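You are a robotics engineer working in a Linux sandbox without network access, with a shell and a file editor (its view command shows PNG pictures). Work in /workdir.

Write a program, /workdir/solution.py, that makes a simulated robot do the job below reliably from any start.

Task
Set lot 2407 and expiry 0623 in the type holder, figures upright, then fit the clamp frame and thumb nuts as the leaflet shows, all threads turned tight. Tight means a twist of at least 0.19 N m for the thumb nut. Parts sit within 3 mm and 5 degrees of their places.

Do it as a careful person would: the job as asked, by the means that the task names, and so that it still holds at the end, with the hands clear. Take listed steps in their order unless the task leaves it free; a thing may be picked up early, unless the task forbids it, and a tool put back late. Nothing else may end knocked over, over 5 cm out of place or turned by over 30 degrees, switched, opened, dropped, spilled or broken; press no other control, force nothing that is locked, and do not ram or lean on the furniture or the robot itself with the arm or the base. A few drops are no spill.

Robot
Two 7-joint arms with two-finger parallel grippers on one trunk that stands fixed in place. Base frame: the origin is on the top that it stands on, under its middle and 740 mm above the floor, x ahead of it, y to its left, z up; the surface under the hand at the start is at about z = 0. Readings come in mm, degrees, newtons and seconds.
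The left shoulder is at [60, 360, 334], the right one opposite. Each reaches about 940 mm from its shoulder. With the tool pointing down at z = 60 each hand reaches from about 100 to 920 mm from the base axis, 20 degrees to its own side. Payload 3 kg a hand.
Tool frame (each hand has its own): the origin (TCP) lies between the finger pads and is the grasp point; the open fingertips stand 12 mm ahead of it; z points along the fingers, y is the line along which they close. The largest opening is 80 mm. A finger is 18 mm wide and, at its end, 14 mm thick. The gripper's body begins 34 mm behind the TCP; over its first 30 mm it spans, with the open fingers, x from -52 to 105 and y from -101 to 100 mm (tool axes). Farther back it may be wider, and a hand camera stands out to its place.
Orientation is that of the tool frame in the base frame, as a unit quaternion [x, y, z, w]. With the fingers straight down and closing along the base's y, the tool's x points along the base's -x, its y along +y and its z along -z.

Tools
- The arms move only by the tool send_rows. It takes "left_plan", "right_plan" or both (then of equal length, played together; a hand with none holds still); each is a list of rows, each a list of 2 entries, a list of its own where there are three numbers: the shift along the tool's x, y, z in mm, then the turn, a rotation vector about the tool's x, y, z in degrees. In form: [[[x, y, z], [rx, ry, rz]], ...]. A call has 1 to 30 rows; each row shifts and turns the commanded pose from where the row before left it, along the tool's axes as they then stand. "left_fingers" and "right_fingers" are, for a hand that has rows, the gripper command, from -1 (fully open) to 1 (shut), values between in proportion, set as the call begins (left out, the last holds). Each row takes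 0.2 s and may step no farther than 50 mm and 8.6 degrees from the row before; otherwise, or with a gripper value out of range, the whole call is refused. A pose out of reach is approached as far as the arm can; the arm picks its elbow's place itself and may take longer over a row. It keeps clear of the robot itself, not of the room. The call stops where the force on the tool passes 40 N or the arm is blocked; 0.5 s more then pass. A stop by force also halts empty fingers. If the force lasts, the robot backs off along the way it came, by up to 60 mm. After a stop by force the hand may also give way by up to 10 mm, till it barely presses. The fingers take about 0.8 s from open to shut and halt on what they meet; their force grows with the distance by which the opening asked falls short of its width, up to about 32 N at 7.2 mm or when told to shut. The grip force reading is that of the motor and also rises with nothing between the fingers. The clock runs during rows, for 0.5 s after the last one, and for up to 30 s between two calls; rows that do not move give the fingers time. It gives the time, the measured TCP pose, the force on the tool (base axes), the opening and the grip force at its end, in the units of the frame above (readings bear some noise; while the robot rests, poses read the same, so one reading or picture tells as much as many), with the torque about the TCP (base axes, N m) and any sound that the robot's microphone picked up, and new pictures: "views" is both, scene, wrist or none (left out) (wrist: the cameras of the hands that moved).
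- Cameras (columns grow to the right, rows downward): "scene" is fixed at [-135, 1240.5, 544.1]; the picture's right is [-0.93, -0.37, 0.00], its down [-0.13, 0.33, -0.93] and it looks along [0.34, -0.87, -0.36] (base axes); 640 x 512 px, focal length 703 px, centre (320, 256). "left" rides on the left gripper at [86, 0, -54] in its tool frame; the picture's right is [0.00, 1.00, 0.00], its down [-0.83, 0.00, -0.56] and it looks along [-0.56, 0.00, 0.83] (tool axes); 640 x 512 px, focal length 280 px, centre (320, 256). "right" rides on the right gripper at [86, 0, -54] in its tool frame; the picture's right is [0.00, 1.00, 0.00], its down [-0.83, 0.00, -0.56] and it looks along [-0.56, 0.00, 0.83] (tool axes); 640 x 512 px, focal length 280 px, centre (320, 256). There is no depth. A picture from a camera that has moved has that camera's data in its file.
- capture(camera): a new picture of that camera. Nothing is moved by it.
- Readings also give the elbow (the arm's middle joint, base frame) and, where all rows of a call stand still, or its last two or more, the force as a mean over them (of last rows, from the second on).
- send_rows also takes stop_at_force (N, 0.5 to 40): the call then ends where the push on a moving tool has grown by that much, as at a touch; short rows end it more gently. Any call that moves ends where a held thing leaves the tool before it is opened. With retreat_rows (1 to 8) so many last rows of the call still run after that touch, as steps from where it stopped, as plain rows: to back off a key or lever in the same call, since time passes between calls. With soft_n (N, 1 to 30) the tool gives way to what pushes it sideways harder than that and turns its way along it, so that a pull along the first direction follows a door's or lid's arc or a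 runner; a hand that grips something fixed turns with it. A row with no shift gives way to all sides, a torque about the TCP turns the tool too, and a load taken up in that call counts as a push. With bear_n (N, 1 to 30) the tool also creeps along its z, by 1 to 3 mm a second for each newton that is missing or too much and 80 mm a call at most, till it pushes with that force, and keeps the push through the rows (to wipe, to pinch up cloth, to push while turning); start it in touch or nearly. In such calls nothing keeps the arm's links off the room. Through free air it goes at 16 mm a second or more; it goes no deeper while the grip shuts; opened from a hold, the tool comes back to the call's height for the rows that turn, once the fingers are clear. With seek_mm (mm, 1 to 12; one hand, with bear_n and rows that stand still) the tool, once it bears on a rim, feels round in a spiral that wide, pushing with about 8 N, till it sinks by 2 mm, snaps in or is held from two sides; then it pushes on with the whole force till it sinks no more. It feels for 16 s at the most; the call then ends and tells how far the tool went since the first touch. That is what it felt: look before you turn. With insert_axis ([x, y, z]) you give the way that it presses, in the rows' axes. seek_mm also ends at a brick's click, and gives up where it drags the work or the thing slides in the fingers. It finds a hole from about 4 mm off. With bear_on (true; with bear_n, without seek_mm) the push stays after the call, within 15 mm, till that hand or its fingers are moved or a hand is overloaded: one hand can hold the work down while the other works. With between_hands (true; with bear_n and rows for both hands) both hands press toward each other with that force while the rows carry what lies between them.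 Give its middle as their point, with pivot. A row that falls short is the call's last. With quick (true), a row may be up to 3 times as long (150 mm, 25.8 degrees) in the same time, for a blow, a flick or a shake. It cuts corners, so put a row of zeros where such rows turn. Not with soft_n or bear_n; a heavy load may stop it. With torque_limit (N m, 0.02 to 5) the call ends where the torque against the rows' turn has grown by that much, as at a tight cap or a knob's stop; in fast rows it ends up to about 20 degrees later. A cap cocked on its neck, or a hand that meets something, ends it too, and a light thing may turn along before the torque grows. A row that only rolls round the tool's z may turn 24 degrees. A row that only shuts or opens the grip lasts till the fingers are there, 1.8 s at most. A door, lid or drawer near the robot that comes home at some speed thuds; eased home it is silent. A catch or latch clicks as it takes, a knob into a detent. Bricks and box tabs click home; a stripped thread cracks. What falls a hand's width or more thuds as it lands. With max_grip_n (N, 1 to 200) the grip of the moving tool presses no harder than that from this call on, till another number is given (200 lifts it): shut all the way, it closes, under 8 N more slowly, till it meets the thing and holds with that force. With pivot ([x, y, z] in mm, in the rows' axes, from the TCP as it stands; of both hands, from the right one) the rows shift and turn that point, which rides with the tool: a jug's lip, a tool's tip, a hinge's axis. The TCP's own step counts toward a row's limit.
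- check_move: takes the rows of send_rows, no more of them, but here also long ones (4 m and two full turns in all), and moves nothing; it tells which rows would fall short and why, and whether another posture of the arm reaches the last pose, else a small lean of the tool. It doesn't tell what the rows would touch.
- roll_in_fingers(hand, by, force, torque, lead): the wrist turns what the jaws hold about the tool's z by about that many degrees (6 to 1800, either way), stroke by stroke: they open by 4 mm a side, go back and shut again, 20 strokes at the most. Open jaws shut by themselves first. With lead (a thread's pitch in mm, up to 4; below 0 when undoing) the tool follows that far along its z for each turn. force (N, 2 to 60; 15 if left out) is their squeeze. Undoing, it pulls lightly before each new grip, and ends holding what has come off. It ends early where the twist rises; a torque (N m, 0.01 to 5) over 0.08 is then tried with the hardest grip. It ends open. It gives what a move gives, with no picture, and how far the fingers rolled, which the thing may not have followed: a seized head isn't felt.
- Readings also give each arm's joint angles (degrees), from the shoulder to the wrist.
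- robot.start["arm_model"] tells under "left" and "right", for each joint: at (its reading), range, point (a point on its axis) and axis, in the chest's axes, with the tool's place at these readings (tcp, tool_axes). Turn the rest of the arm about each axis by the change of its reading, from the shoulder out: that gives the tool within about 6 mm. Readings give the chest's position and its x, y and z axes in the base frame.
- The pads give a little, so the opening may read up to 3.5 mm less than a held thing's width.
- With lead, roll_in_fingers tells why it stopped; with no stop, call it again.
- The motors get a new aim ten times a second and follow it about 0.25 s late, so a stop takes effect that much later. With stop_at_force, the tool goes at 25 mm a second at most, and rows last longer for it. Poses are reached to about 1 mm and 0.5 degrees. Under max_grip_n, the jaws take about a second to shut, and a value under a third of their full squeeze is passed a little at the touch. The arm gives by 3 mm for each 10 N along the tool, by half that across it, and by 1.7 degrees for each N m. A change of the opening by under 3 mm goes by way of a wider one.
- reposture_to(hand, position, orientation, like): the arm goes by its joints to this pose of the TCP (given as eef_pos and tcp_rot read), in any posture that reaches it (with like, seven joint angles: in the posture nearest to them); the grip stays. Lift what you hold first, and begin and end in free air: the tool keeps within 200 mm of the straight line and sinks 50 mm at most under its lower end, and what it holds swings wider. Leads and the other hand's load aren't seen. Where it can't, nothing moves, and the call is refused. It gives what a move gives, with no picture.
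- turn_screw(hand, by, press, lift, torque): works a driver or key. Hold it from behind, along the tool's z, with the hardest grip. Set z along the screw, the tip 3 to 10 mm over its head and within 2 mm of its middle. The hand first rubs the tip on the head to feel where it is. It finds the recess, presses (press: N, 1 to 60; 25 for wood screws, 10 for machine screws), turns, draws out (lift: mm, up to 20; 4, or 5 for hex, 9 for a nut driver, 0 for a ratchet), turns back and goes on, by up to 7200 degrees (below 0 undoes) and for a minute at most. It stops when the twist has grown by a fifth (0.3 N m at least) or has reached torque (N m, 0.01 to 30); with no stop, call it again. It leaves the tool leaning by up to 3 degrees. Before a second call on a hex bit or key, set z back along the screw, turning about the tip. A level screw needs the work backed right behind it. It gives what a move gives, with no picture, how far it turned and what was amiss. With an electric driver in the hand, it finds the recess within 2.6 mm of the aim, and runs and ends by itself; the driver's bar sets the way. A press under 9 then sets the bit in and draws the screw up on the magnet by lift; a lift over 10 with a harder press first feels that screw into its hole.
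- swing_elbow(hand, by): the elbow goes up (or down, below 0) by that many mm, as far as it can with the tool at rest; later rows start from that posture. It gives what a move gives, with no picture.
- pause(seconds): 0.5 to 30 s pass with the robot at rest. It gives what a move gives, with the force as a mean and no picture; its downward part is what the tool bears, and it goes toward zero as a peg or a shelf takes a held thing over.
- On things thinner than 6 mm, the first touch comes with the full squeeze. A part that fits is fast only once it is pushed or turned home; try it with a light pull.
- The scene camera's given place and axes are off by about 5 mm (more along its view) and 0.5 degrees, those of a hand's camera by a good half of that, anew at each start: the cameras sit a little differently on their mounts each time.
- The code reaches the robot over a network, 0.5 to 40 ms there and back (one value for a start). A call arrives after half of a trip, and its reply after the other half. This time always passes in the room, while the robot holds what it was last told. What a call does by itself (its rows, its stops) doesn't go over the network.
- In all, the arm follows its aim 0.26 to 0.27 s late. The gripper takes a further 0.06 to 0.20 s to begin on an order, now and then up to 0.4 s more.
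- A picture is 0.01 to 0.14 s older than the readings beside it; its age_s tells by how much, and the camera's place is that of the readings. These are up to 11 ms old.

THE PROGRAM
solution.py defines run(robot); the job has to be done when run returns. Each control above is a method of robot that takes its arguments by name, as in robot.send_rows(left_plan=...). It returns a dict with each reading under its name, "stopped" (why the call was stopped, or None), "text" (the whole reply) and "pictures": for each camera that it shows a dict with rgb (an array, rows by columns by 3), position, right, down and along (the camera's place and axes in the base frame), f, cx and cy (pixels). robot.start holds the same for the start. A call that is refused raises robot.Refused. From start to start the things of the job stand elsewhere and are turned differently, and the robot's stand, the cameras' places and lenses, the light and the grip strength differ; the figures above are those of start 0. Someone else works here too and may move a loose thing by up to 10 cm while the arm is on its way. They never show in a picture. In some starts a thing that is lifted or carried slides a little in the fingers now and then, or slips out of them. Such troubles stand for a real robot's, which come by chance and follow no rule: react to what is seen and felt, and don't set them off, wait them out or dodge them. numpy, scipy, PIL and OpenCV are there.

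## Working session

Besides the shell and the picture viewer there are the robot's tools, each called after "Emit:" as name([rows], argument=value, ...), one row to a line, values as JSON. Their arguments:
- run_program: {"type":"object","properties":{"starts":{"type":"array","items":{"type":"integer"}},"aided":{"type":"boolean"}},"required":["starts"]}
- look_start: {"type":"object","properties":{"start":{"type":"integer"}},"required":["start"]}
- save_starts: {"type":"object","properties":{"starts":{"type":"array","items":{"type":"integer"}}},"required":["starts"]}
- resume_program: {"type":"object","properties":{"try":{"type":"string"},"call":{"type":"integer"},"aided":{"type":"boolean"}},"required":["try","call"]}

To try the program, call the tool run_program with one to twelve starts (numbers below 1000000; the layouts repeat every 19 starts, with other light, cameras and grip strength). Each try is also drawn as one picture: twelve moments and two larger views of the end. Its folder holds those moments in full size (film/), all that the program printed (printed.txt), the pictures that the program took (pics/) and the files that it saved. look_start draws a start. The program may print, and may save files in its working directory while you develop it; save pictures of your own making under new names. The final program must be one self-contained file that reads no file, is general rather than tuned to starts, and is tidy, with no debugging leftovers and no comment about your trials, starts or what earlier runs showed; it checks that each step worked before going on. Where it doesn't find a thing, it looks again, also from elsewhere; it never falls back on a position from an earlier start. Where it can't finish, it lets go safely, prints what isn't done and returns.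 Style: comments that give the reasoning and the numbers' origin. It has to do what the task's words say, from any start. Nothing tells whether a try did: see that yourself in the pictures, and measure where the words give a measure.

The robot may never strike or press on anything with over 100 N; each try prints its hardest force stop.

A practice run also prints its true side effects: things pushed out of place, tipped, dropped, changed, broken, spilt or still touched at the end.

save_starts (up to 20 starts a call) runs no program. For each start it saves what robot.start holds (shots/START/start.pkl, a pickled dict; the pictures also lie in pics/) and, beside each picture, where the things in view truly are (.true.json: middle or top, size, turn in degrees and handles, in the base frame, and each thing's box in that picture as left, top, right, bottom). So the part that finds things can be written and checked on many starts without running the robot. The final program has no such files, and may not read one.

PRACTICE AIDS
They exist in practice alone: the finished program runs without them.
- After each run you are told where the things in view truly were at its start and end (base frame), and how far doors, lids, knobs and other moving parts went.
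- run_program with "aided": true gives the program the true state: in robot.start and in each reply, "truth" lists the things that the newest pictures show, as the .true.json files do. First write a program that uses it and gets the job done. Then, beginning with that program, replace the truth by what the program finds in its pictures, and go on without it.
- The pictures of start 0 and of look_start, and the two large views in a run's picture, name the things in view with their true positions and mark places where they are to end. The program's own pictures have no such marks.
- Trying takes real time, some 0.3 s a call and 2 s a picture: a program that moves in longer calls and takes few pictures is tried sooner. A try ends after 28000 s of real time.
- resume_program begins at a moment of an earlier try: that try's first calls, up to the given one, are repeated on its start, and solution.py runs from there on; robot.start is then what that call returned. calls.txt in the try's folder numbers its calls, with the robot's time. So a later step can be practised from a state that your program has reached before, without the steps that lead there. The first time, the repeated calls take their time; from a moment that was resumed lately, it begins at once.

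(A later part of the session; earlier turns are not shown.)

View /tmp/v/a.png

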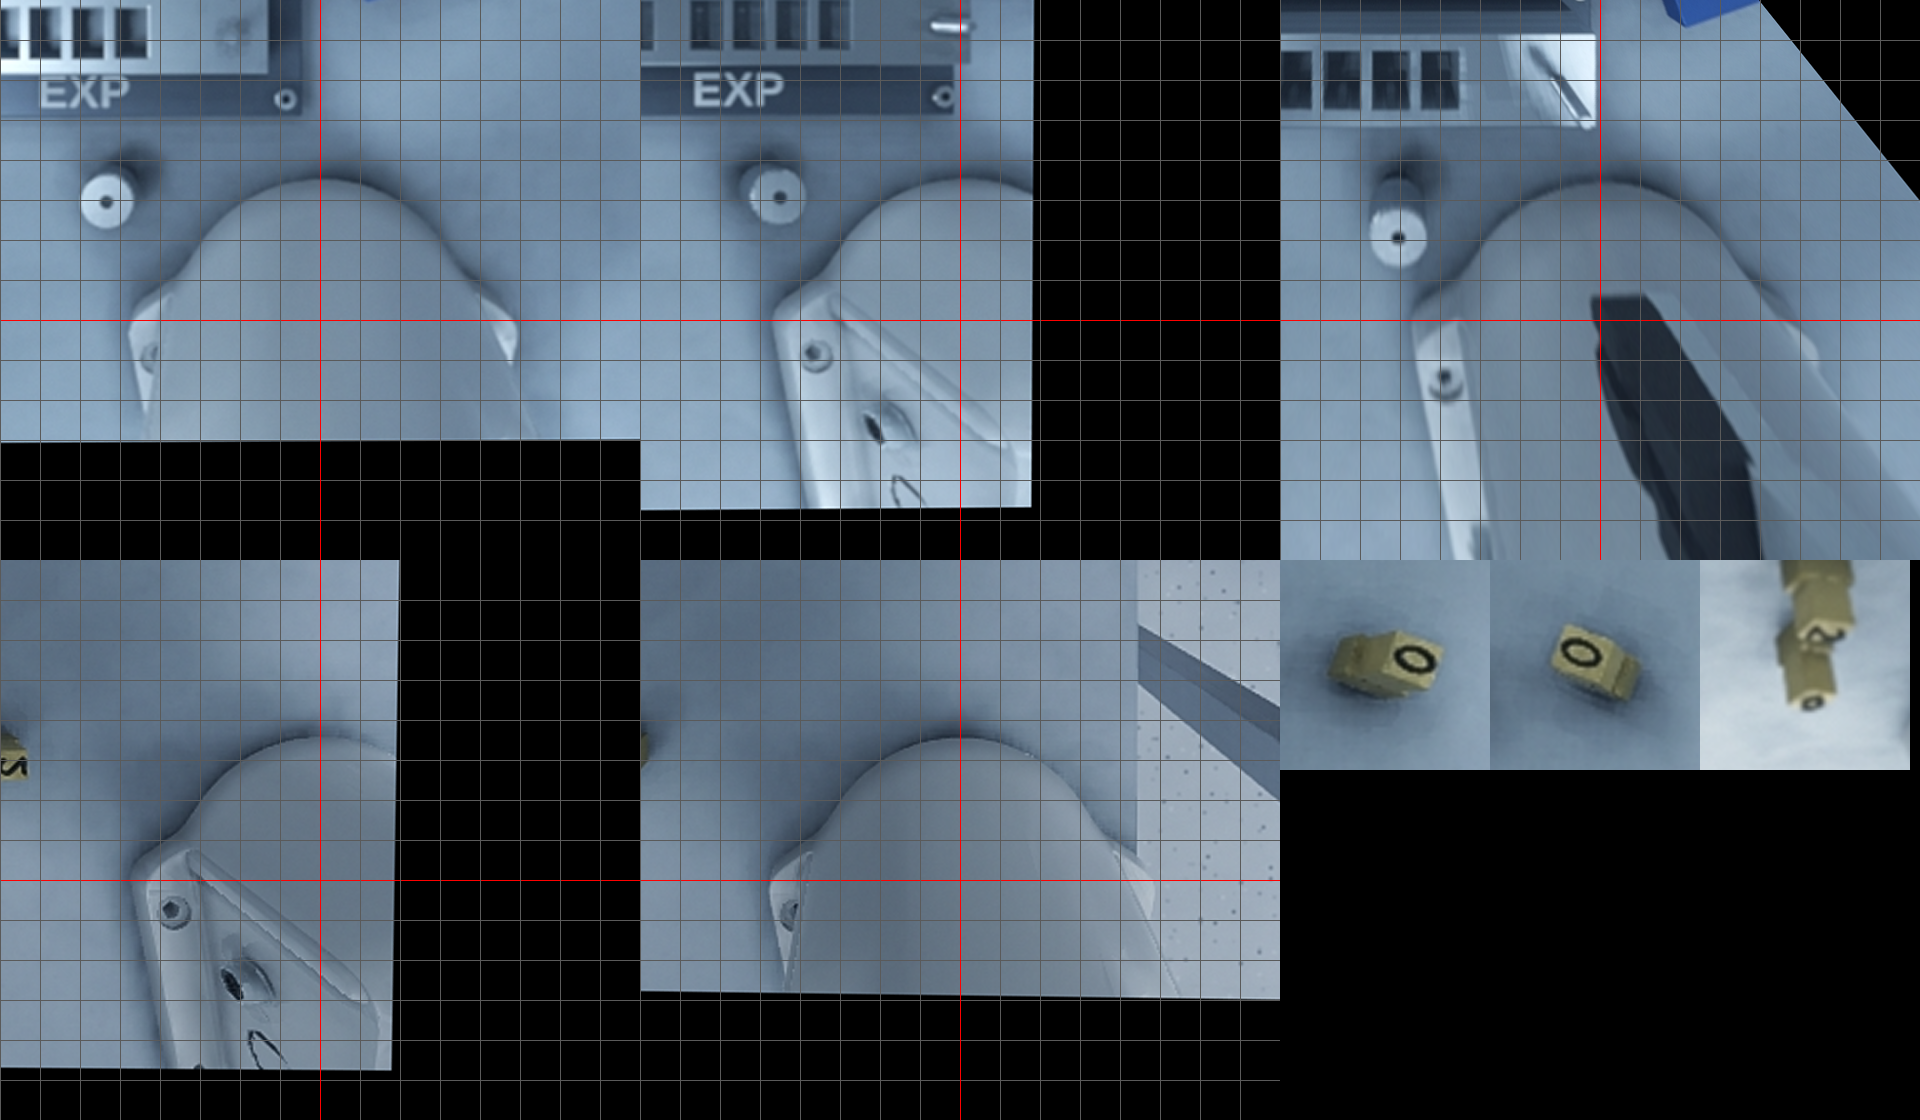

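```bash
cd /workdir && wc -l src/*.py dev/*.py && cat build.sh && cat src/00_head.py src/10_geometry.py src/20_arms.py
```

```text
    13 src/00_head.py
   163 src/10_geometry.py
   132 src/20_arms.py
    79 src/30_view.py
    43 src/35_parts.py
   136 src/40_finding.py
   168 src/45_types.py
    41 src/48_nuts.py
   225 src/50_scene.py
   288 src/60_rig.py
    90 src/70_grips.py
   331 src/80_job.py
   266 src/90_steps.py
    29 dev/calib.py
    21 dev/cmp.py
   286 dev/core.py
    37 dev/debug.py
    59 dev/dv.py
    10 dev/ed.py
    12 dev/exp1.py
    16 dev/exp2.py
    60 dev/exp3.py
    48 dev/fit_holder.py
     7 dev/full.py
    50 dev/gather.py
    26 dev/layouts.py
    40 dev/lib0.py
    41 dev/meas.py
    11 dev/mont.py
    17 dev/probe.py
     8 dev/survey.py
    18 dev/vis0.py
  2771 total
#!/bin/bash
cd /workdir; if [ -n "$1" ]; then cat src/*.py dev/debug.py dev/$1.py > solution.py; else cat src/*.py > solution.py; fi; python -c "compile(open('solution.py').read(),'s','exec')"
"""Set lot 2407 and expiry 0623 in the type holder, fit the clamp frame and tighten the thumb nuts."""

from functools import partial
from itertools import product

import cv2
import numpy as np
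from numpy.linalg import norm
from scipy import ndimage
from scipy.spatial.transform import Rotation

CODE = '2407' + '0623'

# ---------------------------------------------------------------------------
# Geometry. Millimetres and degrees, in the base frame unless said otherwise.
# ---------------------------------------------------------------------------

X, Y, Z = np.eye(3)


def vec(*values):
    return np.array(values, float)


def rot(axis, degrees):
    """Rotation matrices about a coordinate axis (0, 1, 2); takes arrays of angles."""
    a = np.radians(np.asarray(degrees, float))
    i, j, k = axis, (axis + 1) % 3, (axis + 2) % 3
    R = np.zeros(a.shape + (3, 3))
    R[..., i, i] = 1
    R[..., j, j] = R[..., k, k] = np.cos(a)
    R[..., k, j] = np.sin(a)
    R[..., j, k] = -np.sin(a)
    return R


def turn(rotvec):
    return Rotation.from_rotvec(rotvec, degrees=True).as_matrix()


def rotvec(R):
    return Rotation.from_matrix(R).as_rotvec(degrees=True)


def apply(R, v):
    return (R @ np.asarray(v, float)[..., None])[..., 0]


def flip(R):
    return np.swapaxes(R, -1, -2)


def wrap(degrees):
    return (degrees + 180) % 360 - 180


def unit(v):
    return v / np.maximum(norm(v, axis=-1, keepdims=True), 1e-9)


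def heading(v):
    return np.degrees(np.arctan2(v[1], v[0]))


def angle_between(a, b):
    return np.degrees(np.arccos(np.clip(unit(a) @ unit(b), -1, 1)))


def down(yaw, lean=0):
    """Tool pointing down. Yaw 0 closes along the base's y; a positive lean lifts the camera."""
    return rot(2, yaw) @ np.diag([-1.0, 1.0, -1.0]) @ rot(1, lean)


class Pose:
    """A place and an orientation; a @ b chains them, a(points) carries points."""

    def __init__(self, p, R=None):
        self.p = np.array(p, float)
        self.R = np.eye(3) if R is None else np.array(R, float)

    def __matmul__(self, other):
        return Pose(self(other.p), self.R @ other.R)

    def __call__(self, points):
        return np.asarray(points, float) @ self.R.T + self.p

    def inverse(self):
        return Pose(-self.R.T @ self.p, self.R.T)

    def shifted(self, by):
        return Pose(self.p + by, self.R)

    def nudged(self, step):
        """Shifted by step[:3] and turned about its own origin by step[3:], in base axes."""
        return Pose(self.p + step[:3], turn(step[3:]) @ self.R)

    @property
    def yaw(self):
        return heading(self.R[:, 0])


def flat_pose(x, y, z, yaw):
    return Pose((x, y, z), rot(2, yaw))


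class Boxes:
    """A set of oriented boxes: centres c, axes R and half sizes h."""

    def __init__(self, c, R, h):
        self.c, self.R, self.h = c, R, h

    @staticmethod
    def spanning(*spans):
        """From rows of (x0, x1, y0, y1, z0, z1)."""
        s = np.array(spans, float).reshape(-1, 3, 2)
        return Boxes(s.mean(2), np.tile(np.eye(3), (len(s), 1, 1)), abs(s[..., 1] - s[..., 0]) / 2)

    @staticmethod
    def join(sets):
        return Boxes(*(np.concatenate([getattr(b, k) for b in sets]) for k in 'cRh'))

    def at(self, pose):
        return Boxes(pose(self.c), pose.R @ self.R, self.h)

    def corners(self):
        signs = np.array(list(product((-1, 1), repeat=3)))
        return (self.c[:, None] + (signs * self.h[:, None]) @ flip(self.R)).reshape(-1, 3)

    def distance(self, points):
        """Signed distance of points (..., 3) to each box: (..., boxes)."""
        d = abs(np.einsum('...bi,bij->...bj', points[..., None, :] - self.c, self.R)) - self.h
        return norm(np.maximum(d, 0), axis=-1) + np.minimum(d.max(-1), 0)

    def gap(self, p, R, other, reach=40.0):
        """Least gap, up to reach, between `other` and these boxes carried to each of n poses.

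        The widest of the 15 separating axes of two boxes never overstates their distance.
        """
        c = p[:, None] + self.c @ flip(R)
        n, a, b = np.nonzero(other.distance(c) - norm(self.h, axis=1)[:, None] < reach)
        A, B = flip(R[n] @ self.R[a]), flip(other.R[b])
        axes = np.concatenate([A, B, np.cross(A[:, :, None], B[:, None]).reshape(-1, 9, 3)], 1)
        length = norm(axes, axis=-1)
        apart = (abs(apply(axes, c[n, a] - other.c[b])) - apply(abs(axes @ flip(A)), self.h[a])
                 - apply(abs(axes @ flip(B)), other.h[b]))
        apart = np.where(length > 1e-3, apart / np.maximum(length, 1e-3), -np.inf)
        least = np.full(len(p), reach)
        np.minimum.at(least, n, apart.max(1, initial=-np.inf))
        return least

    def only(self, keep):
        return Boxes(self.c[keep], self.R[keep], self.h[keep])

    def near(self, point, reach):
        return self.only(self.distance(point) < reach)

    def above(self, z):
        return self.only(self.corners().reshape(-1, 8, 3)[..., 2].max(1) > z)

    def grown(self, by):
        return Boxes(self.c, self.R, self.h + by)

    def depth(self, start, directions):
        """How many times its direction each ray from one point goes before it meets a box."""
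        o = np.einsum('bi,bij->bj', start - self.c, self.R)
        d = np.einsum('ni,bij->nbj', directions, self.R)
        d = np.where(abs(d) < 1e-9, 1e-9, d)
        t0, t1 = (-self.h - o) / d, (self.h - o) / d
        enter, leave = np.minimum(t0, t1).max(-1), np.maximum(t0, t1).min(-1)
        return np.where((enter < leave) & (leave > 0), enter, np.inf).min(1, initial=np.inf)

    def blocks(self, start, ends):
        """Whether the sight lines from one point to each of `ends` pass through any box."""
        return self.depth(start, ends - start) < 1


# ---------------------------------------------------------------------------
# The arms: kinematics and what they take up.
# ---------------------------------------------------------------------------

HANDS = ('left', 'right')
SIDE = {'left': 1.0, 'right': -1.0}

# Link lengths and joint ranges are those of robot.start["arm_model"]. They are written for the
# right arm; in its joint readings the left arm is the mirror image.
SHOULDER = vec(60, -360, 334)
UPPER_ARM, FOREARM, WRIST_TO_TCP = vec(82.5, 0, 316), vec(-82.5, 0, 384), vec(-88, 0, 207)
JOINT_LOW = vec(-164, -99, -164, 6, -164, -33, -209)
JOINT_HIGH = vec(164, 99, 164, 174, 164, 179, 119)
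# Leaning back with the hand 600 mm up, an idle arm leaves the whole table to the other one.
PARKED = vec(20, -42, 0, 118, 0, 84, 20)
RAISED = vec(30, -27, 0, 147, 0, 60, 30)  # pointing down from 330 mm over the table

FINGERTIP = 12.0  # the fingertips stand this far ahead of the TCP
FINGER_HALF_WIDTH = 9.0
OPEN = 80.0

# The camera mast between the arms, as balls (centre, radius). These and the balls round the links
# are sized by where check_move halts, which is 30 mm short of the robot's own body.
MAST = [((-10, 0, 30), 32), ((-20, 0, 70), 28)] + [((-62, 0, z), 24) for z in range(110, 1100, 40)]
SELF_GAP, SELF_GAP_EASY = 26.0, 55.0


def mirror(hand):
    return np.diag([1.0, -SIDE[hand], 1.0])


def hand_boxes(opening):
    """The gripper in its tool frame: the data sheet's spans, split up where the hand is hollow."""
    spans = [(-32, 32, -101, 101, -100, -34),  # palm
             (-52, -32, -101, 101, -70, -41),  # its back
             (72, 88, -18, 18, -80, -46),  # camera, in two steps as it sits aslant
             (72, 105, -18, 18, -80, -55),
             (32, 80, -12, 12, -100, -58),  # camera stalk
             (-46, 46, -46, 46, -150, -100)]  # flange
    for s in (-1, 1):
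        inner = s * opening / 2
        spans += [(-9, 9, inner, inner + 14 * s, -2, FINGERTIP),
                  (-10, 10, inner, inner + 20 * s, -16, -2),
                  (-11, 11, inner, inner + 27 * s, -34, -16)]
    return Boxes.spanning(*spans)


# Balls round the links: (link, centre in that link's frame, radius), from the base to the gripper.
LINK_BALLS = ([(0, (0, 0, -284), 79), (0, (-80, 0, -290), 85)]
              + [(0, (0, 0, z), 69) for z in (-234, -190, -140, -90)]
              + [(1, (0, y, 0), 68) for y in (-65, 0, 65)]
              + [(2, c, 64) for c in ((0, 0, 110), (0, 0, 190), (30, 0, 270))]
              + [(3, (0, y, 0), 62) for y in (-55, 55)]
              + [(3, (-82.5, 0, z), 62) for z in (90, 160)]
              + [(4, (0, 0, -140), 68), (4, (0, 0, -70), 72), (4, (0, 0, 0), 72)]
              + [(4, (0, 70, -80), 42), (4, (0, 82, 0), 44)]  # the wrist is held from one side
              + [(5, (-88, 0, -10), 46), (5, (-88, 0, 50), 55)]
              + [(6, (-9, 0, -60), 44), (6, (0, -76, -61), 27), (6, (0, 76, -61), 27),
                 (6, (90, 0, -62), 21), (6, (0, 0, -20), 26)])
BALL_LINKS, BALL_RADII = (np.array([ball[k] for ball in LINK_BALLS]) for k in (0, 2))


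def forward(hand, q):
    """TCP places, tool orientations and link ball centres for joint readings (..., 7)."""
    R1 = rot(2, q[..., 0])
    R2 = R1 @ rot(1, q[..., 1]) @ rot(2, q[..., 2])
    elbow = SHOULDER + apply(R2, UPPER_ARM)
    R3 = R2 @ rot(1, q[..., 3])
    wrist = elbow + apply(R3, FOREARM)
    R4 = R3 @ rot(2, q[..., 4])
    R5 = R4 @ rot(1, q[..., 5])
    tcp, R6 = wrist + apply(R5, WRIST_TO_TCP), R5 @ rot(2, q[..., 6])
    links = [(SHOULDER, np.broadcast_to(np.eye(3), R1.shape)), (SHOULDER, R1), (SHOULDER, R2),
             (elbow, R3), (wrist, R4), (wrist, R5), (tcp, R6)]
    M = mirror(hand)  # the links themselves are alike on both arms, so they are mirrored twice
    balls = np.stack([links[k][0] + apply(links[k][1], M @ c) for k, c, _ in LINK_BALLS], -2)
    return tcp @ M, M @ R6 @ M, balls @ M


def postures(hand, pose):
    """The joint readings that reach a tool pose, in closed form for every 2 degrees of joint 7."""
    M = mirror(hand)
    j7 = np.arange(JOINT_LOW[6] + 2, JOINT_HIGH[6] - 1, 2)
    R5 = M @ pose.R @ M @ rot(2, -j7)
    reach = M @ pose.p - apply(R5, WRIST_TO_TCP) - SHOULDER
    # The distance from shoulder to wrist fixes the elbow's bend.
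    cosine = ((reach ** 2).sum(1) - UPPER_ARM @ UPPER_ARM - FOREARM @ FOREARM) / (2 * norm(UPPER_ARM) * norm(FOREARM))
    j4 = np.degrees(np.arccos(np.clip(cosine, -1, 1))) + angle_between(UPPER_ARM, FOREARM)
    # The same line, seen from the forearm and from the wrist, fixes joints 5 and 6.
    seen3, seen5 = apply(rot(1, -j4), UPPER_ARM) + FOREARM, apply(flip(R5), reach)
    ratio = seen3[:, 2] / np.hypot(seen5[:, 0], seen5[:, 2])
    found = []
    for branch in (-1, 1):
        j6 = wrap(np.degrees(branch * np.arccos(np.clip(ratio, -1, 1)) - np.arctan2(seen5[:, 0], seen5[:, 2])))
        j5 = wrap(heading(seen3.T) - heading(apply(rot(1, j6), seen5).T))
        R2 = R5 @ rot(1, -j6) @ rot(2, -j5) @ rot(1, -j4)
        for s in (-1, 1):
            j1, j3 = heading(s * R2[:, :2, 2].T), heading((-s * R2[:, 2, 0], s * R2[:, 2, 1]))
            j2 = s * np.degrees(np.arccos(np.clip(R2[:, 2, 2], -1, 1)))
            found.append(np.stack([j1, j2, j3, j4, j5, j6, j7], 1)[(abs(cosine) < 1) & (abs(ratio) < 1)])
    q = np.concatenate(found)
    return q[((q > JOINT_LOW + 2) & (q < JOINT_HIGH - 2)).all(1)]


def strain(q):
    """How awkward postures are: near a joint's end, nearly stretched, or swung far round."""
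    room = np.minimum(q - JOINT_LOW, JOINT_HIGH - q) / vec(25, 25, 25, 10, 25, 20, 20)
    return (3 * (np.maximum(1 - room, 0) ** 2).sum(-1) + (np.maximum(55 - q[..., 3], 0) / 15) ** 2
            + 0.5 * ((q[..., [0, 2, 4]] / 100) ** 2).sum(-1))


def self_gap(hand, q, other_q):
    """Least gap of an arm, in n postures, to its own lower links, the mast and the other arm."""
    balls = forward(hand, q)[2]
    fixed = np.vstack([forward(other_hand(hand), other_q)[2], [c for c, _ in MAST]])
    fixed_radii = np.concatenate([BALL_RADII, [r for _, r in MAST]])
    moving, wrist, lower = BALL_LINKS >= 2, BALL_LINKS >= 4, BALL_LINKS <= 2
    to_others = norm(balls[:, moving, None] - fixed, axis=-1) - BALL_RADII[moving, None] - fixed_radii
    to_itself = norm(balls[:, wrist, None] - balls[:, None, lower], axis=-1) - BALL_RADII[wrist, None] - BALL_RADII[lower]
    return np.minimum(to_others.min((1, 2)), to_itself.min((1, 2)))


def link_gap(hand, q, room):
    """Least gap of an arm's moving links, without the gripper, to the things in the room."""
    arm = (BALL_LINKS >= 2) & (BALL_LINKS <= 5)
    return (room.distance(forward(hand, q)[2][:, arm]).min(-1) - BALL_RADII[arm]).min(1)


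def other_hand(hand):
    return 'left' if hand == 'right' else 'right'
```

```bash
cd /workdir && cat src/30_view.py src/35_parts.py
```

```text
# ---------------------------------------------------------------------------
# Pictures from the hand cameras.
# ---------------------------------------------------------------------------

# The data sheet's camera mount; its axes are the picture's right, down and viewing direction.
NOMINAL_MOUNT = Pose((86, 0, -54), rot(1, -34.2) @ rot(2, 90))

BRASS_WARMTH = 0.125  # (red - blue) / (red + blue): grey is 0, paper 0.06, brass 0.22 to 0.3
BRASS_REDNESS = 0.43  # (red - green) / (red - blue): brass is 0.24 to 0.39, wood over 0.47


class View:
    """One picture. Its camera rides on the tool pose by `mounts`, so a later calibration counts."""

    def __init__(self, picture, hand, tool, opening, mounts):
        self.rgb, self.f = picture['rgb'], picture['f']
        self.centre = vec(picture['cx'], picture['cy']) - 0.5  # to pixel indices
        self.hand, self.tool, self.opening, self.mounts = hand, tool, opening, mounts
        self.layers = {}

    @property
    def camera(self):
        return self.tool @ self.mounts[self.hand]

    def project(self, points, camera=None):
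        camera = camera or self.camera
        local = (np.asarray(points, float) - camera.p) @ camera.R
        return self.centre + self.f * local[..., :2] / np.maximum(local[..., 2:], 1.0)

    def rays(self, pixels):
        xy = (np.asarray(pixels, float) - self.centre) / self.f
        return unit(np.concatenate([xy, np.ones_like(xy[..., :1])], -1)) @ self.camera.R.T

    def on_level(self, pixels, z):
        """Where the sight lines of pixels meet the level z."""
        d, eye = self.rays(pixels), self.camera.p
        return eye + d * (z - eye[2]) / np.minimum(d[..., 2:], -1e-3)

    def layer(self, name):
        """'free' (not hidden by the gripper), 'grey', or how 'brass' or 'blue' each pixel is."""
        if not self.layers:
            free = np.zeros(self.rgb.shape[:2], np.uint8)
            free[4:-32, 4:-4] = 1  # the palm shows along the lower edge
            fingers = hand_boxes(self.opening).at(self.tool).corners().reshape(-1, 8, 3)[-6:]
            hidden = np.zeros_like(free)
            for corners in fingers:
                cv2.fillConvexPoly(hidden, cv2.convexHull(self.project(corners).astype(np.int32)), 1)
            free[cv2.dilate(hidden, np.ones((5, 5))) > 0] = 0
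            # Most of any picture is grey table or steel, which gives the colour cast and exposure.
            rgb = cv2.GaussianBlur(self.rgb.astype(np.float32), (0, 0), 0.7) + 1
            some = rgb[::4, ::4][free[::4, ::4] > 0]
            rgb /= np.median(some / some.mean(1, keepdims=True), 0) * np.median(some.mean(1))
            r, g, b = np.moveaxis(rgb, -1, 0)
            warmth = (r - b) / (r + b + 0.15)
            brass = (warmth > BRASS_WARMTH) & (r - g < BRASS_REDNESS * (r - b))
            # Closing and filling make the black figure count with the brass round it.
            brass = cv2.morphologyEx(brass.astype(np.uint8), cv2.MORPH_CLOSE, np.ones((3, 3)))
            self.layers = {'free': free, 'grey': rgb.mean(2), 'warm': warmth, 'yellow': r - b,
                           'blue': b - r, 'brass': ndimage.binary_fill_holes(brass).astype(np.float32)}
        return self.layers[name]

    def sample(self, name, pixels):
        """A layer's values at pixel positions (..., 2); zero off the picture."""
        values = ndimage.map_coordinates(self.layer(name), pixels.reshape(-1, 2).T[::-1], order=int(name != 'free'))
        return values.reshape(pixels.shape[:-1])

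    def shows(self, points, pixels=None):
        pixels = self.project(points) if pixels is None else pixels
        return self.sample('free', pixels) > 0

    def disregard(self, boxes):
        """Marks the pixels that show these boxes, or the room beyond the table, as not free."""
        free = self.layer('free')
        rows, columns = (np.arange(1.5, n, 4) for n in free.shape)
        ends = self.on_level(np.stack(np.meshgrid(columns, rows), -1).reshape(-1, 2), 0)
        hidden = boxes.blocks(self.camera.p, ends) | (abs(ends[:, 0] - 340) > 360) | (abs(ends[:, 1]) > 700)
        free[np.kron(hidden.reshape(len(rows), -1), np.ones((4, 4), bool))] = 0


# ---------------------------------------------------------------------------
# The things of the job, each in its own frame. Sizes are measured on calibrated pictures.
# ---------------------------------------------------------------------------

# Holder: origin on the table under the middle of its block, x the way that upright figures
# point, LOT at +y. The labelled base plate reaches out towards the reader.
PLATE_TOP, POCKET_FLOOR, BLOCK_TOP, STUD_TOP = 8.0, 20.0, 32.0, 48.0
BLOCK_HALF, POCKET_HALF = vec(18, 133), vec(11.45, 7.45)
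POCKETS_Y = vec(72.5, 53.5, 34.5, 15.5, -15.5, -34.5, -53.5, -72.5)  # in reading order
STUDS_Y = vec(118, -118)

# Type: origin under the middle of its foot, with the axes that the holder has once it is set.
# From below: the foot's chamfer, the foot, the head. The black figure stands 2 mm proud of that.
TYPE = Boxes.spanning((-10.3, 10.3, -6.3, 6.3, 0, 1.8), (-10.9, 10.9, -6.9, 6.9, 1.8, 12), (-7.9, 7.9, -6.9, 6.9, 12, 26))
TYPE_FACE = Boxes.spanning((-7.9, 7.9, -6.9, 6.9, 25.9, 28))
TYPE_MIDDLE, FIGURE_Z = vec(0, 0, 13), 27.3

# Thumb nut: origin under its collar. The knurl is 26 mm across, with a flat top of 24 mm.
NUT = Boxes.spanning((-7, 7, -7, 7, 0, 7), (-12, 12, -12, 12, 7, 18))
NUT_HEIGHT, NUT_MIDDLE = 18.0, vec(0, 0, 12)

# Clamp frame: origin under its middle. Two rails and three bars leave a window for each group of heads.
FRAME_THICKNESS = 8.0
FRAME = Boxes.spanning(*((x0, x1, y0, y1, 0, FRAME_THICKNESS) for x0, x1, y0, y1 in (
    (-17.9, -8.9, -132.9, 132.9), (8.9, 17.9, -132.9, 132.9),
    (-8.9, 8.9, -132.9, -80.6), (-8.9, 8.9, -7.4, 7.4), (-8.9, 8.9, 80.6, 132.9))))

SHAPES = {'type': TYPE, 'nut': NUT, 'frame': FRAME}
MIDDLES = {'type': TYPE_MIDDLE, 'nut': NUT_MIDDLE, 'frame': vec(0, 0, FRAME_THICKNESS / 2)}

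HOLDER = Boxes.spanning((-52, 28, -148, 148, 0, PLATE_TOP), (-18, 18, -133, 133, 0, BLOCK_TOP),
                        *((-3, 3, y - 3, y + 3, 0, STUD_TOP) for y in STUDS_Y),
                        *((x - 6, x + 6, y - 6, y + 6, 0, 13) for x in (-42, 18) for y in (-138, 138)))  # screws
BOARD = Boxes.spanning((-48, 48, -98, 98, 0, 13))
BOARD_SOCKETS = list(product((-25, 25), range(-80, 81, 32)))
FRAME_REST = Boxes.spanning((-28, 28, -70, 70, 0, 5), (-28, 28, -70, -57, 0, 14), (-28, 28, 57, 70, 0, 14))
# The leaflet's origin is the middle of its lower edge; it is 420 by 297 mm and leans back by 27 degrees.
LEAFLET = Boxes.spanning((-2, 150, -213, 213, -70, 300)).at(Pose((0, 0, 0), rot(1, 27)))
ARM_BASES = Boxes.spanning(*((-100, 135, s * 260, s * 460, 0, 45) for s in (-1, 1)))
# Heights at which a part can rest: table, plate or board socket, board, frame rest, pocket, block.
LEVELS = vec(0, PLATE_TOP, 13, 14, POCKET_FLOOR, BLOCK_TOP)
```

```bash
cd /workdir && cat src/40_finding.py src/45_types.py src/48_nuts.py
```

```text
# ---------------------------------------------------------------------------
# Finding the large things: a coarse match of a flat pattern, then a fit of their edges.
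# ---------------------------------------------------------------------------

MAP_STEP = 2.0
MAP = np.stack(np.meshgrid(np.arange(-20, 720, MAP_STEP), np.arange(-720, 720, MAP_STEP), indexing='ij'), -1)


def at_height(xy, z):
    return np.concatenate([xy, np.full(xy.shape[:-1] + (1,), z)], -1)


def level_map(views, layer, z, grid=MAP):
    """The mean of a layer over the views, laid on the level z, and where any of them sees it."""
    total, count = np.zeros((2,) + grid.shape[:2], np.float32)
    for view in views:
        pixels = view.project(at_height(grid, z))
        seen = view.shows(None, pixels)
        total[seen] += view.sample(layer, pixels[seen])
        count += seen
    return total / np.maximum(count, 1), count > 0


def match_pattern(views, layer, z, patches, yaws, contrast):
    """(score, pose) where rectangles (x0, x1, y0, y1, value), painted in order, fit the level z best.

    The score is a normalised correlation that fades where the layer varies less than `contrast`.
    """
    image, seen = level_map(views, layer, z)
    seen = seen.astype(np.float32)
    reach = np.abs(np.array(patches)[:, :4]).reshape(-1, 2, 2).max((0, 2))
    best = (-1.0, None)
    for yaw in yaws:
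        half = np.ceil(abs(rot(2, yaw)[:2, :2]) @ reach / MAP_STEP)
        cells = np.stack(np.meshgrid(*(np.arange(-h, h + 1) for h in half), indexing='ij'), -1)
        x, y = np.moveaxis(MAP_STEP * cells @ rot(2, yaw)[:2, :2], -1, 0)
        pattern, used = np.zeros((2,) + x.shape, np.float32)
        for x0, x1, y0, y1, value in patches:
            inside = (x >= x0) & (x < x1) & (y >= y0) & (y < y1)
            pattern[inside], used[inside] = value, 1
        pattern = used * (pattern - pattern[used > 0].mean())
        n, a, aa, b, ab = (cv2.filter2D(m, -1, k, borderType=cv2.BORDER_CONSTANT) for m, k in (
            (seen, used), (image, used), (image ** 2, used), (seen, pattern), (image, pattern)))
        n = np.maximum(n, 1)
        spread = np.maximum(aa - a * a / n, 0) + contrast ** 2 * used.sum()
        score = (ab - a * b / n) / np.sqrt(spread * (pattern ** 2).sum())
        if score.max() > best[0]:
            best = (score.max(), flat_pose(*MAP[np.unravel_index(score.argmax(), score.shape)], 0, yaw))
    return best


def rectangle_edges(centre, half, spacing, outward=1):
    """Rows of (point, direction along the edge, direction to its brighter side) round a level rectangle."""
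    rows = []
    for (i, j), s in product(((0, 1), (1, 0)), (-1, 1)):
        for t in np.linspace(-1, 1, 1 + int(2 * half[j] / spacing)) * (half[j] - 2.5):
            across, along = np.eye(3)[i], np.eye(3)[j]
            rows.append([centre + s * half[i] * across + t * along, along, s * outward * across])
    return np.array(rows)


def find_edges(view, layer, pose, edges, reach, least):
    """Looks across each edge, up to `reach` mm, for the steepest rise of a layer.

    Returns the model points for which there is one, its pixel, and the edge's normal in the picture.
    """
    points = pose(edges[:, 0])
    pixels = view.project(points)
    along, across = (view.project(points + 0.1 * edges[:, k] @ pose.R.T) - pixels for k in (1, 2))
    normal = unit(along[:, ::-1] * (-1, 1))
    scale = 10 * (normal * across).sum(1)  # pixels per mm, signed
    normal *= np.sign(scale)[:, None]
    steps = np.linspace(-1, 1, 25) * np.maximum(reach * abs(scale), 2.0)[:, None]
    track = pixels[:, None] + steps[..., None] * normal[:, None]
    rise = view.sample(layer, track + 0.5 * normal[:, None]) - view.sample(layer, track - 0.5 * normal[:, None])
    i, k = np.arange(len(rise)), rise[:, 1:-1].argmax(1) + 1
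    before, peak, after = rise[i, k - 1], rise[i, k], rise[i, k + 1]
    offset = steps[i, k] + (steps[:, 1] - steps[:, 0]) * (before - after) / np.minimum(2 * (before + after - 2 * peak), -1e-6)
    good = (peak > least) & (peak >= np.maximum(before, after)) & view.shows(None, track).all(1)
    return edges[good, 0], (pixels + offset[:, None] * normal)[good], normal[good]


def robust_fit(misses, x, scale, rounds=4):
    """Gauss-Newton on residuals in pixels; those well over `scale` count little.

    The unknowns are in units of their plausible error, and are drawn towards zero accordingly.
    Neighbouring pixels err together, so each counts as if it were off by a whole pixel.
    """
    for _ in range(rounds):
        r = misses(x)
        J = np.stack([(misses(x + step) - r) / 1e-3 for step in 1e-3 * np.eye(len(x))], 1)
        weighted = J.T / (1 + (r / scale) ** 2)
        x = x - np.linalg.solve(weighted @ J + np.eye(len(x)), weighted @ r + x)
    return x


def fit_edges(views, layer, edges, pose, leeway, reaches, least, mount_of=None):
    """Refines a pose, and the camera mount of one hand if asked, on a thing's edges.

    edges(view, pose) gives the edges to look for. leeway is how far the pose may plausibly be off (3 shifts, 3 turns). Returns the pose, the
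    mount, and the share of the visible edge points that lie within 0.7 px of where they should.
    """
    def unpack(x):
        return pose.nudged(x[:6] * leeway), NOMINAL_MOUNT.nudged(x[6:] * MOUNT_LEEWAY) if mount_of else None

    def misses(x):
        thing, mount = unpack(x)
        return np.concatenate([((view.project(thing(points), mount and view.tool @ mount) - pixels) * normals).sum(1)
                               for view, (points, pixels, normals) in zip(views, found)])

    x = np.zeros(12 if mount_of else 6)
    for reach in reaches:
        thing, mount = unpack(x)
        if mount_of:
            views[0].mounts[mount_of] = mount
        sought = [edges(view, thing) for view in views]
        found = [find_edges(view, layer, thing, rows, reach, least) for view, rows in zip(views, sought)]
        x = robust_fit(misses, x, 0.3 * reach + 0.1)
    thing, mount = unpack(x)
    visible = sum(view.shows(thing(rows[:, 0])).sum() for view, rows in zip(views, sought))
    return thing, mount, (abs(misses(x)) < 0.7).sum() / max(visible, 20)


MOUNT_LEEWAY = vec(3, 3, 3, 0.4, 0.4, 0.4)
POCKET_EDGES = np.concatenate([rectangle_edges(vec(0, y, BLOCK_TOP), POCKET_HALF, 4) for y in POCKETS_Y])
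HOLDER_PATTERN = [(-17, 17, -105, 105, 1)] + [(-11, 11, y - 7, y + 7, 0) for y in POCKETS_Y]
BOARD_PATTERN = [(-56, 56, -106, 106, 0), (-48, 48, -98, 98, 1)] + [
    (x - 12, x + 12, y - 8, y + 8, 0.3) for x, y in BOARD_SOCKETS]
FRAME_PATTERN = [(-30, 30, -145, 145, 0), (-18, 18, -133, 133, 1), (-9, 9, -81, -7, 0), (-9, 9, 7, 81, 0)]
LEAFLET_PATTERN = [(-24, 24, -240, 240, 0), (0, 24, -210, 210, 1)]


def circle_edges(centre, radius, count, outward=1):
    a = np.linspace(0, 2 * np.pi, count, endpoint=False)
    radial = np.stack([np.cos(a), np.sin(a), 0 * a], 1)
    return np.stack([centre + radius * radial, np.cross(Z, radial), outward * radial], 1)
# ---------------------------------------------------------------------------
# Finding types by their brass outline, and reading their figures.
# ---------------------------------------------------------------------------

def resting(shape, R, middle):
    """The pose of a shape that is turned by R and lies on z = 0 with `middle` over the origin."""
    return Pose(vec(*-(R @ middle)[:2], -(shape.corners() @ R[2]).min()), R)


# On its foot, on a wide side, on a narrow side (tipped 12 degrees on to the head's edge), on its head.
TYPE_RESTS = [resting(TYPE, R, TYPE_MIDDLE) for R in (np.eye(3), rot(0, 90), rot(1, 102), rot(0, 180))]


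def outline_edges(shape, solids, alike):
    """For fit_edges: the edges that form a shape's outline, where that can be made out.

    It can't be behind `solids`, nor in line with the things that are coloured `alike`.
    """
    rows = []
    for c, h in zip(shape.c, shape.h):
        for k, a, b in product(range(3), (-1, 1), (-1, 1)):
            offset = np.roll(vec(0, a, b), k) * h
            rows += [(c + offset + t * (h[k] - 1.5) * np.eye(3)[k], np.eye(3)[k])
                     for t in np.linspace(-1, 1, 2 + int(min(h[k], 30)))]
    points, along = np.array(rows).transpose(1, 0, 2)

    def edges(view, pose):
        eye = pose.inverse()(view.camera.p)
        across = unit(np.cross(along, points - eye))
        left, right = (shape.blocks(eye, eye + 3 * (points + s * 0.4 * across - eye)) for s in (1, -1))
        keep = left != right
        keep &= ~solids.blocks(view.camera.p, pose(points + 1.5 * unit(eye - points)))
        keep &= np.isinf(alike.grown(1).depth(view.camera.p, pose(points) - view.camera.p))
        return np.stack([points, along, np.where(left[:, None], across, -across)], 1)[keep]

    return edges


def paint(view, boxes, corner=(0, 0), size=None):
    """The pixels that boxes cover, in a picture or in a part of it."""
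    mask = np.zeros(size or view.rgb.shape[:2], np.uint8)
    corners = boxes.corners().reshape(-1, 8, 3)
    for box in corners[((corners - view.camera.p) @ view.camera.R[:, 2]).min(1) > 10]:
        cv2.fillConvexPoly(mask, cv2.convexHull((16 * (view.project(box) - corner)).astype(np.int32)), 1, shift=4)
    return mask


def search_type(views, seeds, others):
    """Likely poses of a type whose middle is near one of the seeds (one for each height), best first.

    A pose scores for each brass pixel that it covers and loses for each other one. Small shifts only
    slide the outline across a picture, so one correlation tries them all.
    """
    shifts = at_height(np.array(list(product(np.arange(-14, 15, 1.0), repeat=2))), 0)
    origin = seeds[0]
    places = (seeds[:, None] + shifts).reshape(-1, 3)
    crops = []
    for view in views:
        scale = float(view.f / ((origin - view.camera.p) @ view.camera.R[:, 2]))
        slides = view.project(places) - view.project(origin)
        half, slack = int(30 * scale), int(min(abs(slides).max(), 150)) + 2
        centre = view.project(origin).round()
        brass = view.layer('brass') > 0
        evidence = np.where(brass, 1.0, -1.0) * view.layer('free') * (1 - paint(view, others))
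        evidence = np.pad(evidence, 1).astype(np.float32)
        crop = cv2.getRectSubPix(evidence, (2 * (half + slack) + 1,) * 2, tuple(centre + 1))
        crops.append((view, crop / scale, centre - half, 2 * half + 1, np.clip(slides.round().astype(int) + slack, 0, 2 * slack)))
    found = []
    for rest, yaw in product(TYPE_RESTS, range(0, 360, 10)):
        if yaw >= 180 and abs(rest.R[2, 2]) > 0.9:
            continue  # upright, it looks the same from both ends
        pose = flat_pose(0, 0, -rest(TYPE_MIDDLE)[2], yaw) @ rest
        score = 0
        for view, crop, corner, size, slides in crops:
            mask = paint(view, TYPE.at(pose.shifted(origin)), corner, (size, size)).astype(np.float32)
            score = score + cv2.matchTemplate(crop, mask, cv2.TM_CCORR)[slides[:, 1], slides[:, 0]]
        found.append((score.max(), pose.shifted(places[score.argmax()])))
    return [pose for _, pose in sorted(found, key=lambda f: -f[0])]


def overlap(view, pose, solids, others):
    """(brass, all) pixels inside a type's visible outline, and the brass pixels in a 2.5 mm band round it."""
    shape, eye = TYPE.at(pose), view.camera.p
    pixels = np.argwhere(paint(view, shape.grown(2.5)) & view.layer('free'))[:, ::-1]
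    rays, brass = view.rays(pixels), view.sample('brass', pixels) > 0
    depth, usable = shape.depth(eye, rays), np.isinf(others.grown(1).depth(eye, rays))
    inside = usable & (depth < solids.depth(eye, rays))
    # The figure is black, and in the shade the face round it is too dark to show its colour.
    face = TYPE_FACE.at(pose).depth(eye, rays)
    brass |= (face < depth + 0.1) & (view.sample('grey', pixels) < 0.6)
    return (inside & brass).sum(), inside.sum(), (usable & np.isinf(face) & np.isinf(depth) & brass).sum()


def refine_type(views, pose, leeway, solids, others, reaches=(2.5, 1.5, 1)):
    """(quality, pose) after a fit of the outline. A true fit scores 0.8 to 0.95."""
    solids, others = solids.near(pose.p, 90), others.near(pose.p, 150)
    pose, _, on_edges = fit_edges(views, 'yellow', outline_edges(TYPE, solids, others), pose, leeway, reaches, 0.03)
    both, inside, around = np.sum([overlap(view, pose, solids, others) for view in views], 0)
    return 0.8 * both / max(inside + around, 60) + 0.2 * on_edges, pose


def fit_type(views, seeds, solids, others):
    """(quality, pose) of the type near the seeds, however it lies."""
    fits, tried = [], []
    for guess in search_type(views, seeds, others):
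        # Turned half round its own axis, a type has the same outline.
        if any(guess.R[:, 2] @ t.R[:, 2] > 0.9 and abs(guess.R[:, 0] @ t.R[:, 0]) > 0.9 for t in tried):
            continue
        tried.append(guess)
        quality, pose = refine_type(views, guess, vec(3, 3, 1.5, 0.01, 0.01, 8), solids, others)
        # Upright and upside down can look alike in outline; a legible figure settles it.
        figure, _, likeness, _ = read_figure(views, pose)
        fits.append((quality + (0.3 * np.clip(likeness - 0.7, -0.2, 0.2) if figure else 0), quality, pose))
        if len(fits) == 6:
            break
    return max(fits, key=lambda fit: fit[0])[1:]


def ellipse(width, height, centre=0.0):
    return [(width * np.sin(a), centre + height * np.cos(a)) for a in np.linspace(0, 2 * np.pi, 17)]


# The figures' centre lines in mm (right, up), traced from the types; strokes are 1.7 mm wide.
STROKES = {
    '0': [ellipse(3.1, 5.5)],
    '1': [[(-1.8, 3.3), (0.7, 5.5), (0.7, -5.5)]],
    '2': [[(-3, 3.3), (-1.8, 4.9), (0, 5.5), (2, 4.8), (3.1, 2.8), (2.3, 0.8), (-2.9, -5.4), (3.1, -5.4)]],
    '3': [[(-2.8, 4.1), (-1.5, 5.1), (0, 5.4), (1.8, 4.6), (2.5, 2.9), (1.8, 1.1), (0, 0.3), (2, -0.6),
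           (3, -2.6), (2.1, -4.6), (0, -5.4), (-2, -4.8), (-3.2, -3.8)]],
    '4': [[(1.7, -5.5), (1.7, 5.5), (-3.4, -2), (3.5, -2)]],
    '5': [[(2.6, 5.4), (-2.1, 5.4), (-2.5, 0.7), (-0.5, 1.4), (1.8, 0.5), (2.9, -1.9), (1.9, -4.4),
           (-0.5, -5.4), (-2.2, -5), (-3.1, -4.1)]],
    '6': [[(1.6, 5.6), (-0.6, 4.3), (-2.4, 1.8), (-3.2, -2)], ellipse(3.1, 3.1, -2.1)],
    '7': [[(-3.2, 5.4), (3.1, 5.4), (-1.2, -5.5)]],
    '8': [ellipse(2.5, 2.5, 3.1), ellipse(3.1, 3.1, -2.3)],
}
HALF_TURN = Pose((0, 0, 0), rot(2, 180))


def read_figure(views, pose):
    """(figure, pose with x towards the figure's top, correlation, lead over the next best reading).

    The face is laid flat at 4 pixels a millimetre and matched with each figure, both ways up.
    """
    face = np.stack(np.meshgrid(np.arange(32, -33, -1), np.arange(26, -27, -1), indexing='ij'), -1) / 4
    points = pose(at_height(face, FIGURE_Z))
    scores, weights = {}, 0.0
    for view in views:
        sight = view.camera.p - points[32, 26]
        facing_us = unit(sight) @ pose.R[:, 2]
        if facing_us < 0.55 or not view.shows(points).all():
            continue
        image = view.sample('grey', view.project(points))
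        pixel = norm(sight) / view.f  # mm
        weight = (facing_us / pixel) ** 2
        weights += weight
        for figure, lines in STROKES.items():
            pattern = np.ones((57, 45), np.float32)
            cv2.polylines(pattern, [np.int32(16 * (np.array(line) * (4, -4) + (22, 28))) for line in lines], False, 0, 7, shift=4)
            pattern = cv2.GaussianBlur(pattern, (0, 0), 4 * pixel)
            for way in (1, -1):
                fit = cv2.matchTemplate(image, pattern[::way, ::way].copy(), cv2.TM_CCOEFF_NORMED).max()
                scores[figure, way] = scores.get((figure, way), 0) + weight * fit
    if not scores:
        return None, pose, 0.0, 0.0
    figure, way = max(scores, key=scores.get)
    rival = max(s for (f, w), s in scores.items() if f != figure or w != way and figure not in '08')
    return figure, pose if way > 0 else pose @ HALF_TURN, scores[figure, way] / weights, (scores[figure, way] - rival) / weights
# ---------------------------------------------------------------------------
# Finding thumb nuts. They are as grey as the table, so it is done by the direction of edges.
# ---------------------------------------------------------------------------

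FINE_MAP = cv2.resize(MAP, None, fx=MAP_STEP, fy=MAP_STEP)


def roundness(field, order, radius):
    """How well a field of directions (complex; doubled angles for order 2) follows circles of a radius."""
    x, y = np.mgrid[-16:17, -16:17]
    weight = np.exp(-(np.hypot(x, y) - radius) ** 2 / 0.8)
    kernel = weight / weight.sum() * np.exp(1j * order * np.arctan2(y, x))
    return sum(cv2.filter2D(part(field).astype(np.float32), -1, part(kernel)) for part in (np.real, np.imag))


def nut_places(views, z=NUT_HEIGHT):
    """(score, place), best first, where the views show a dark hole in an even round face on the level z."""
    total, count = np.zeros((2,) + FINE_MAP.shape[:2], np.float32)
    for view in views:
        grey, seen = level_map([view], 'grey', z, FINE_MAP)
        dx, dy = np.gradient(np.log(grey + 0.1))
        slope = (dx + 1j * dy) * cv2.erode(seen.astype(np.uint8), np.ones((3, 3)))
        strength = abs(slope) / (abs(slope) + 0.01)
        direction = slope / (abs(slope) + 1e-9)
        hole, rim = roundness(strength * direction, 1, 3.2), roundness(strength * direction ** 2, 2, 12.3)
        busy = roundness(abs(slope) / (abs(slope) + 0.05), 0, 8)
        whole = cv2.erode(seen.astype(np.uint8), np.ones((17, 17)))
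        total += whole * (np.sqrt(np.maximum(hole, 0) * np.maximum(rim, 0)) - busy)
        count += whole
    score = total / (count + 0.2)
    peaks = (score > 0.2) & (score == cv2.dilate(score, np.ones((25, 25))))
    return sorted(zip(score[peaks], at_height(FINE_MAP[peaks], z)), key=lambda found: -found[0])


NUT_EDGES = np.concatenate([circle_edges(NUT_HEIGHT * Z, 3.2, 24), circle_edges(NUT_HEIGHT * Z, 12.1, 24, -1)])


def refine_nut(views, pose, leeway):
    """(quality, pose) after a fit of the hole's edge and of those parts of the rim that stand out."""
    pose, _, quality = fit_edges(views, 'grey', lambda view, pose: NUT_EDGES, pose, leeway, (2, 1.2, 0.8), 0.015)
    return quality, pose
```

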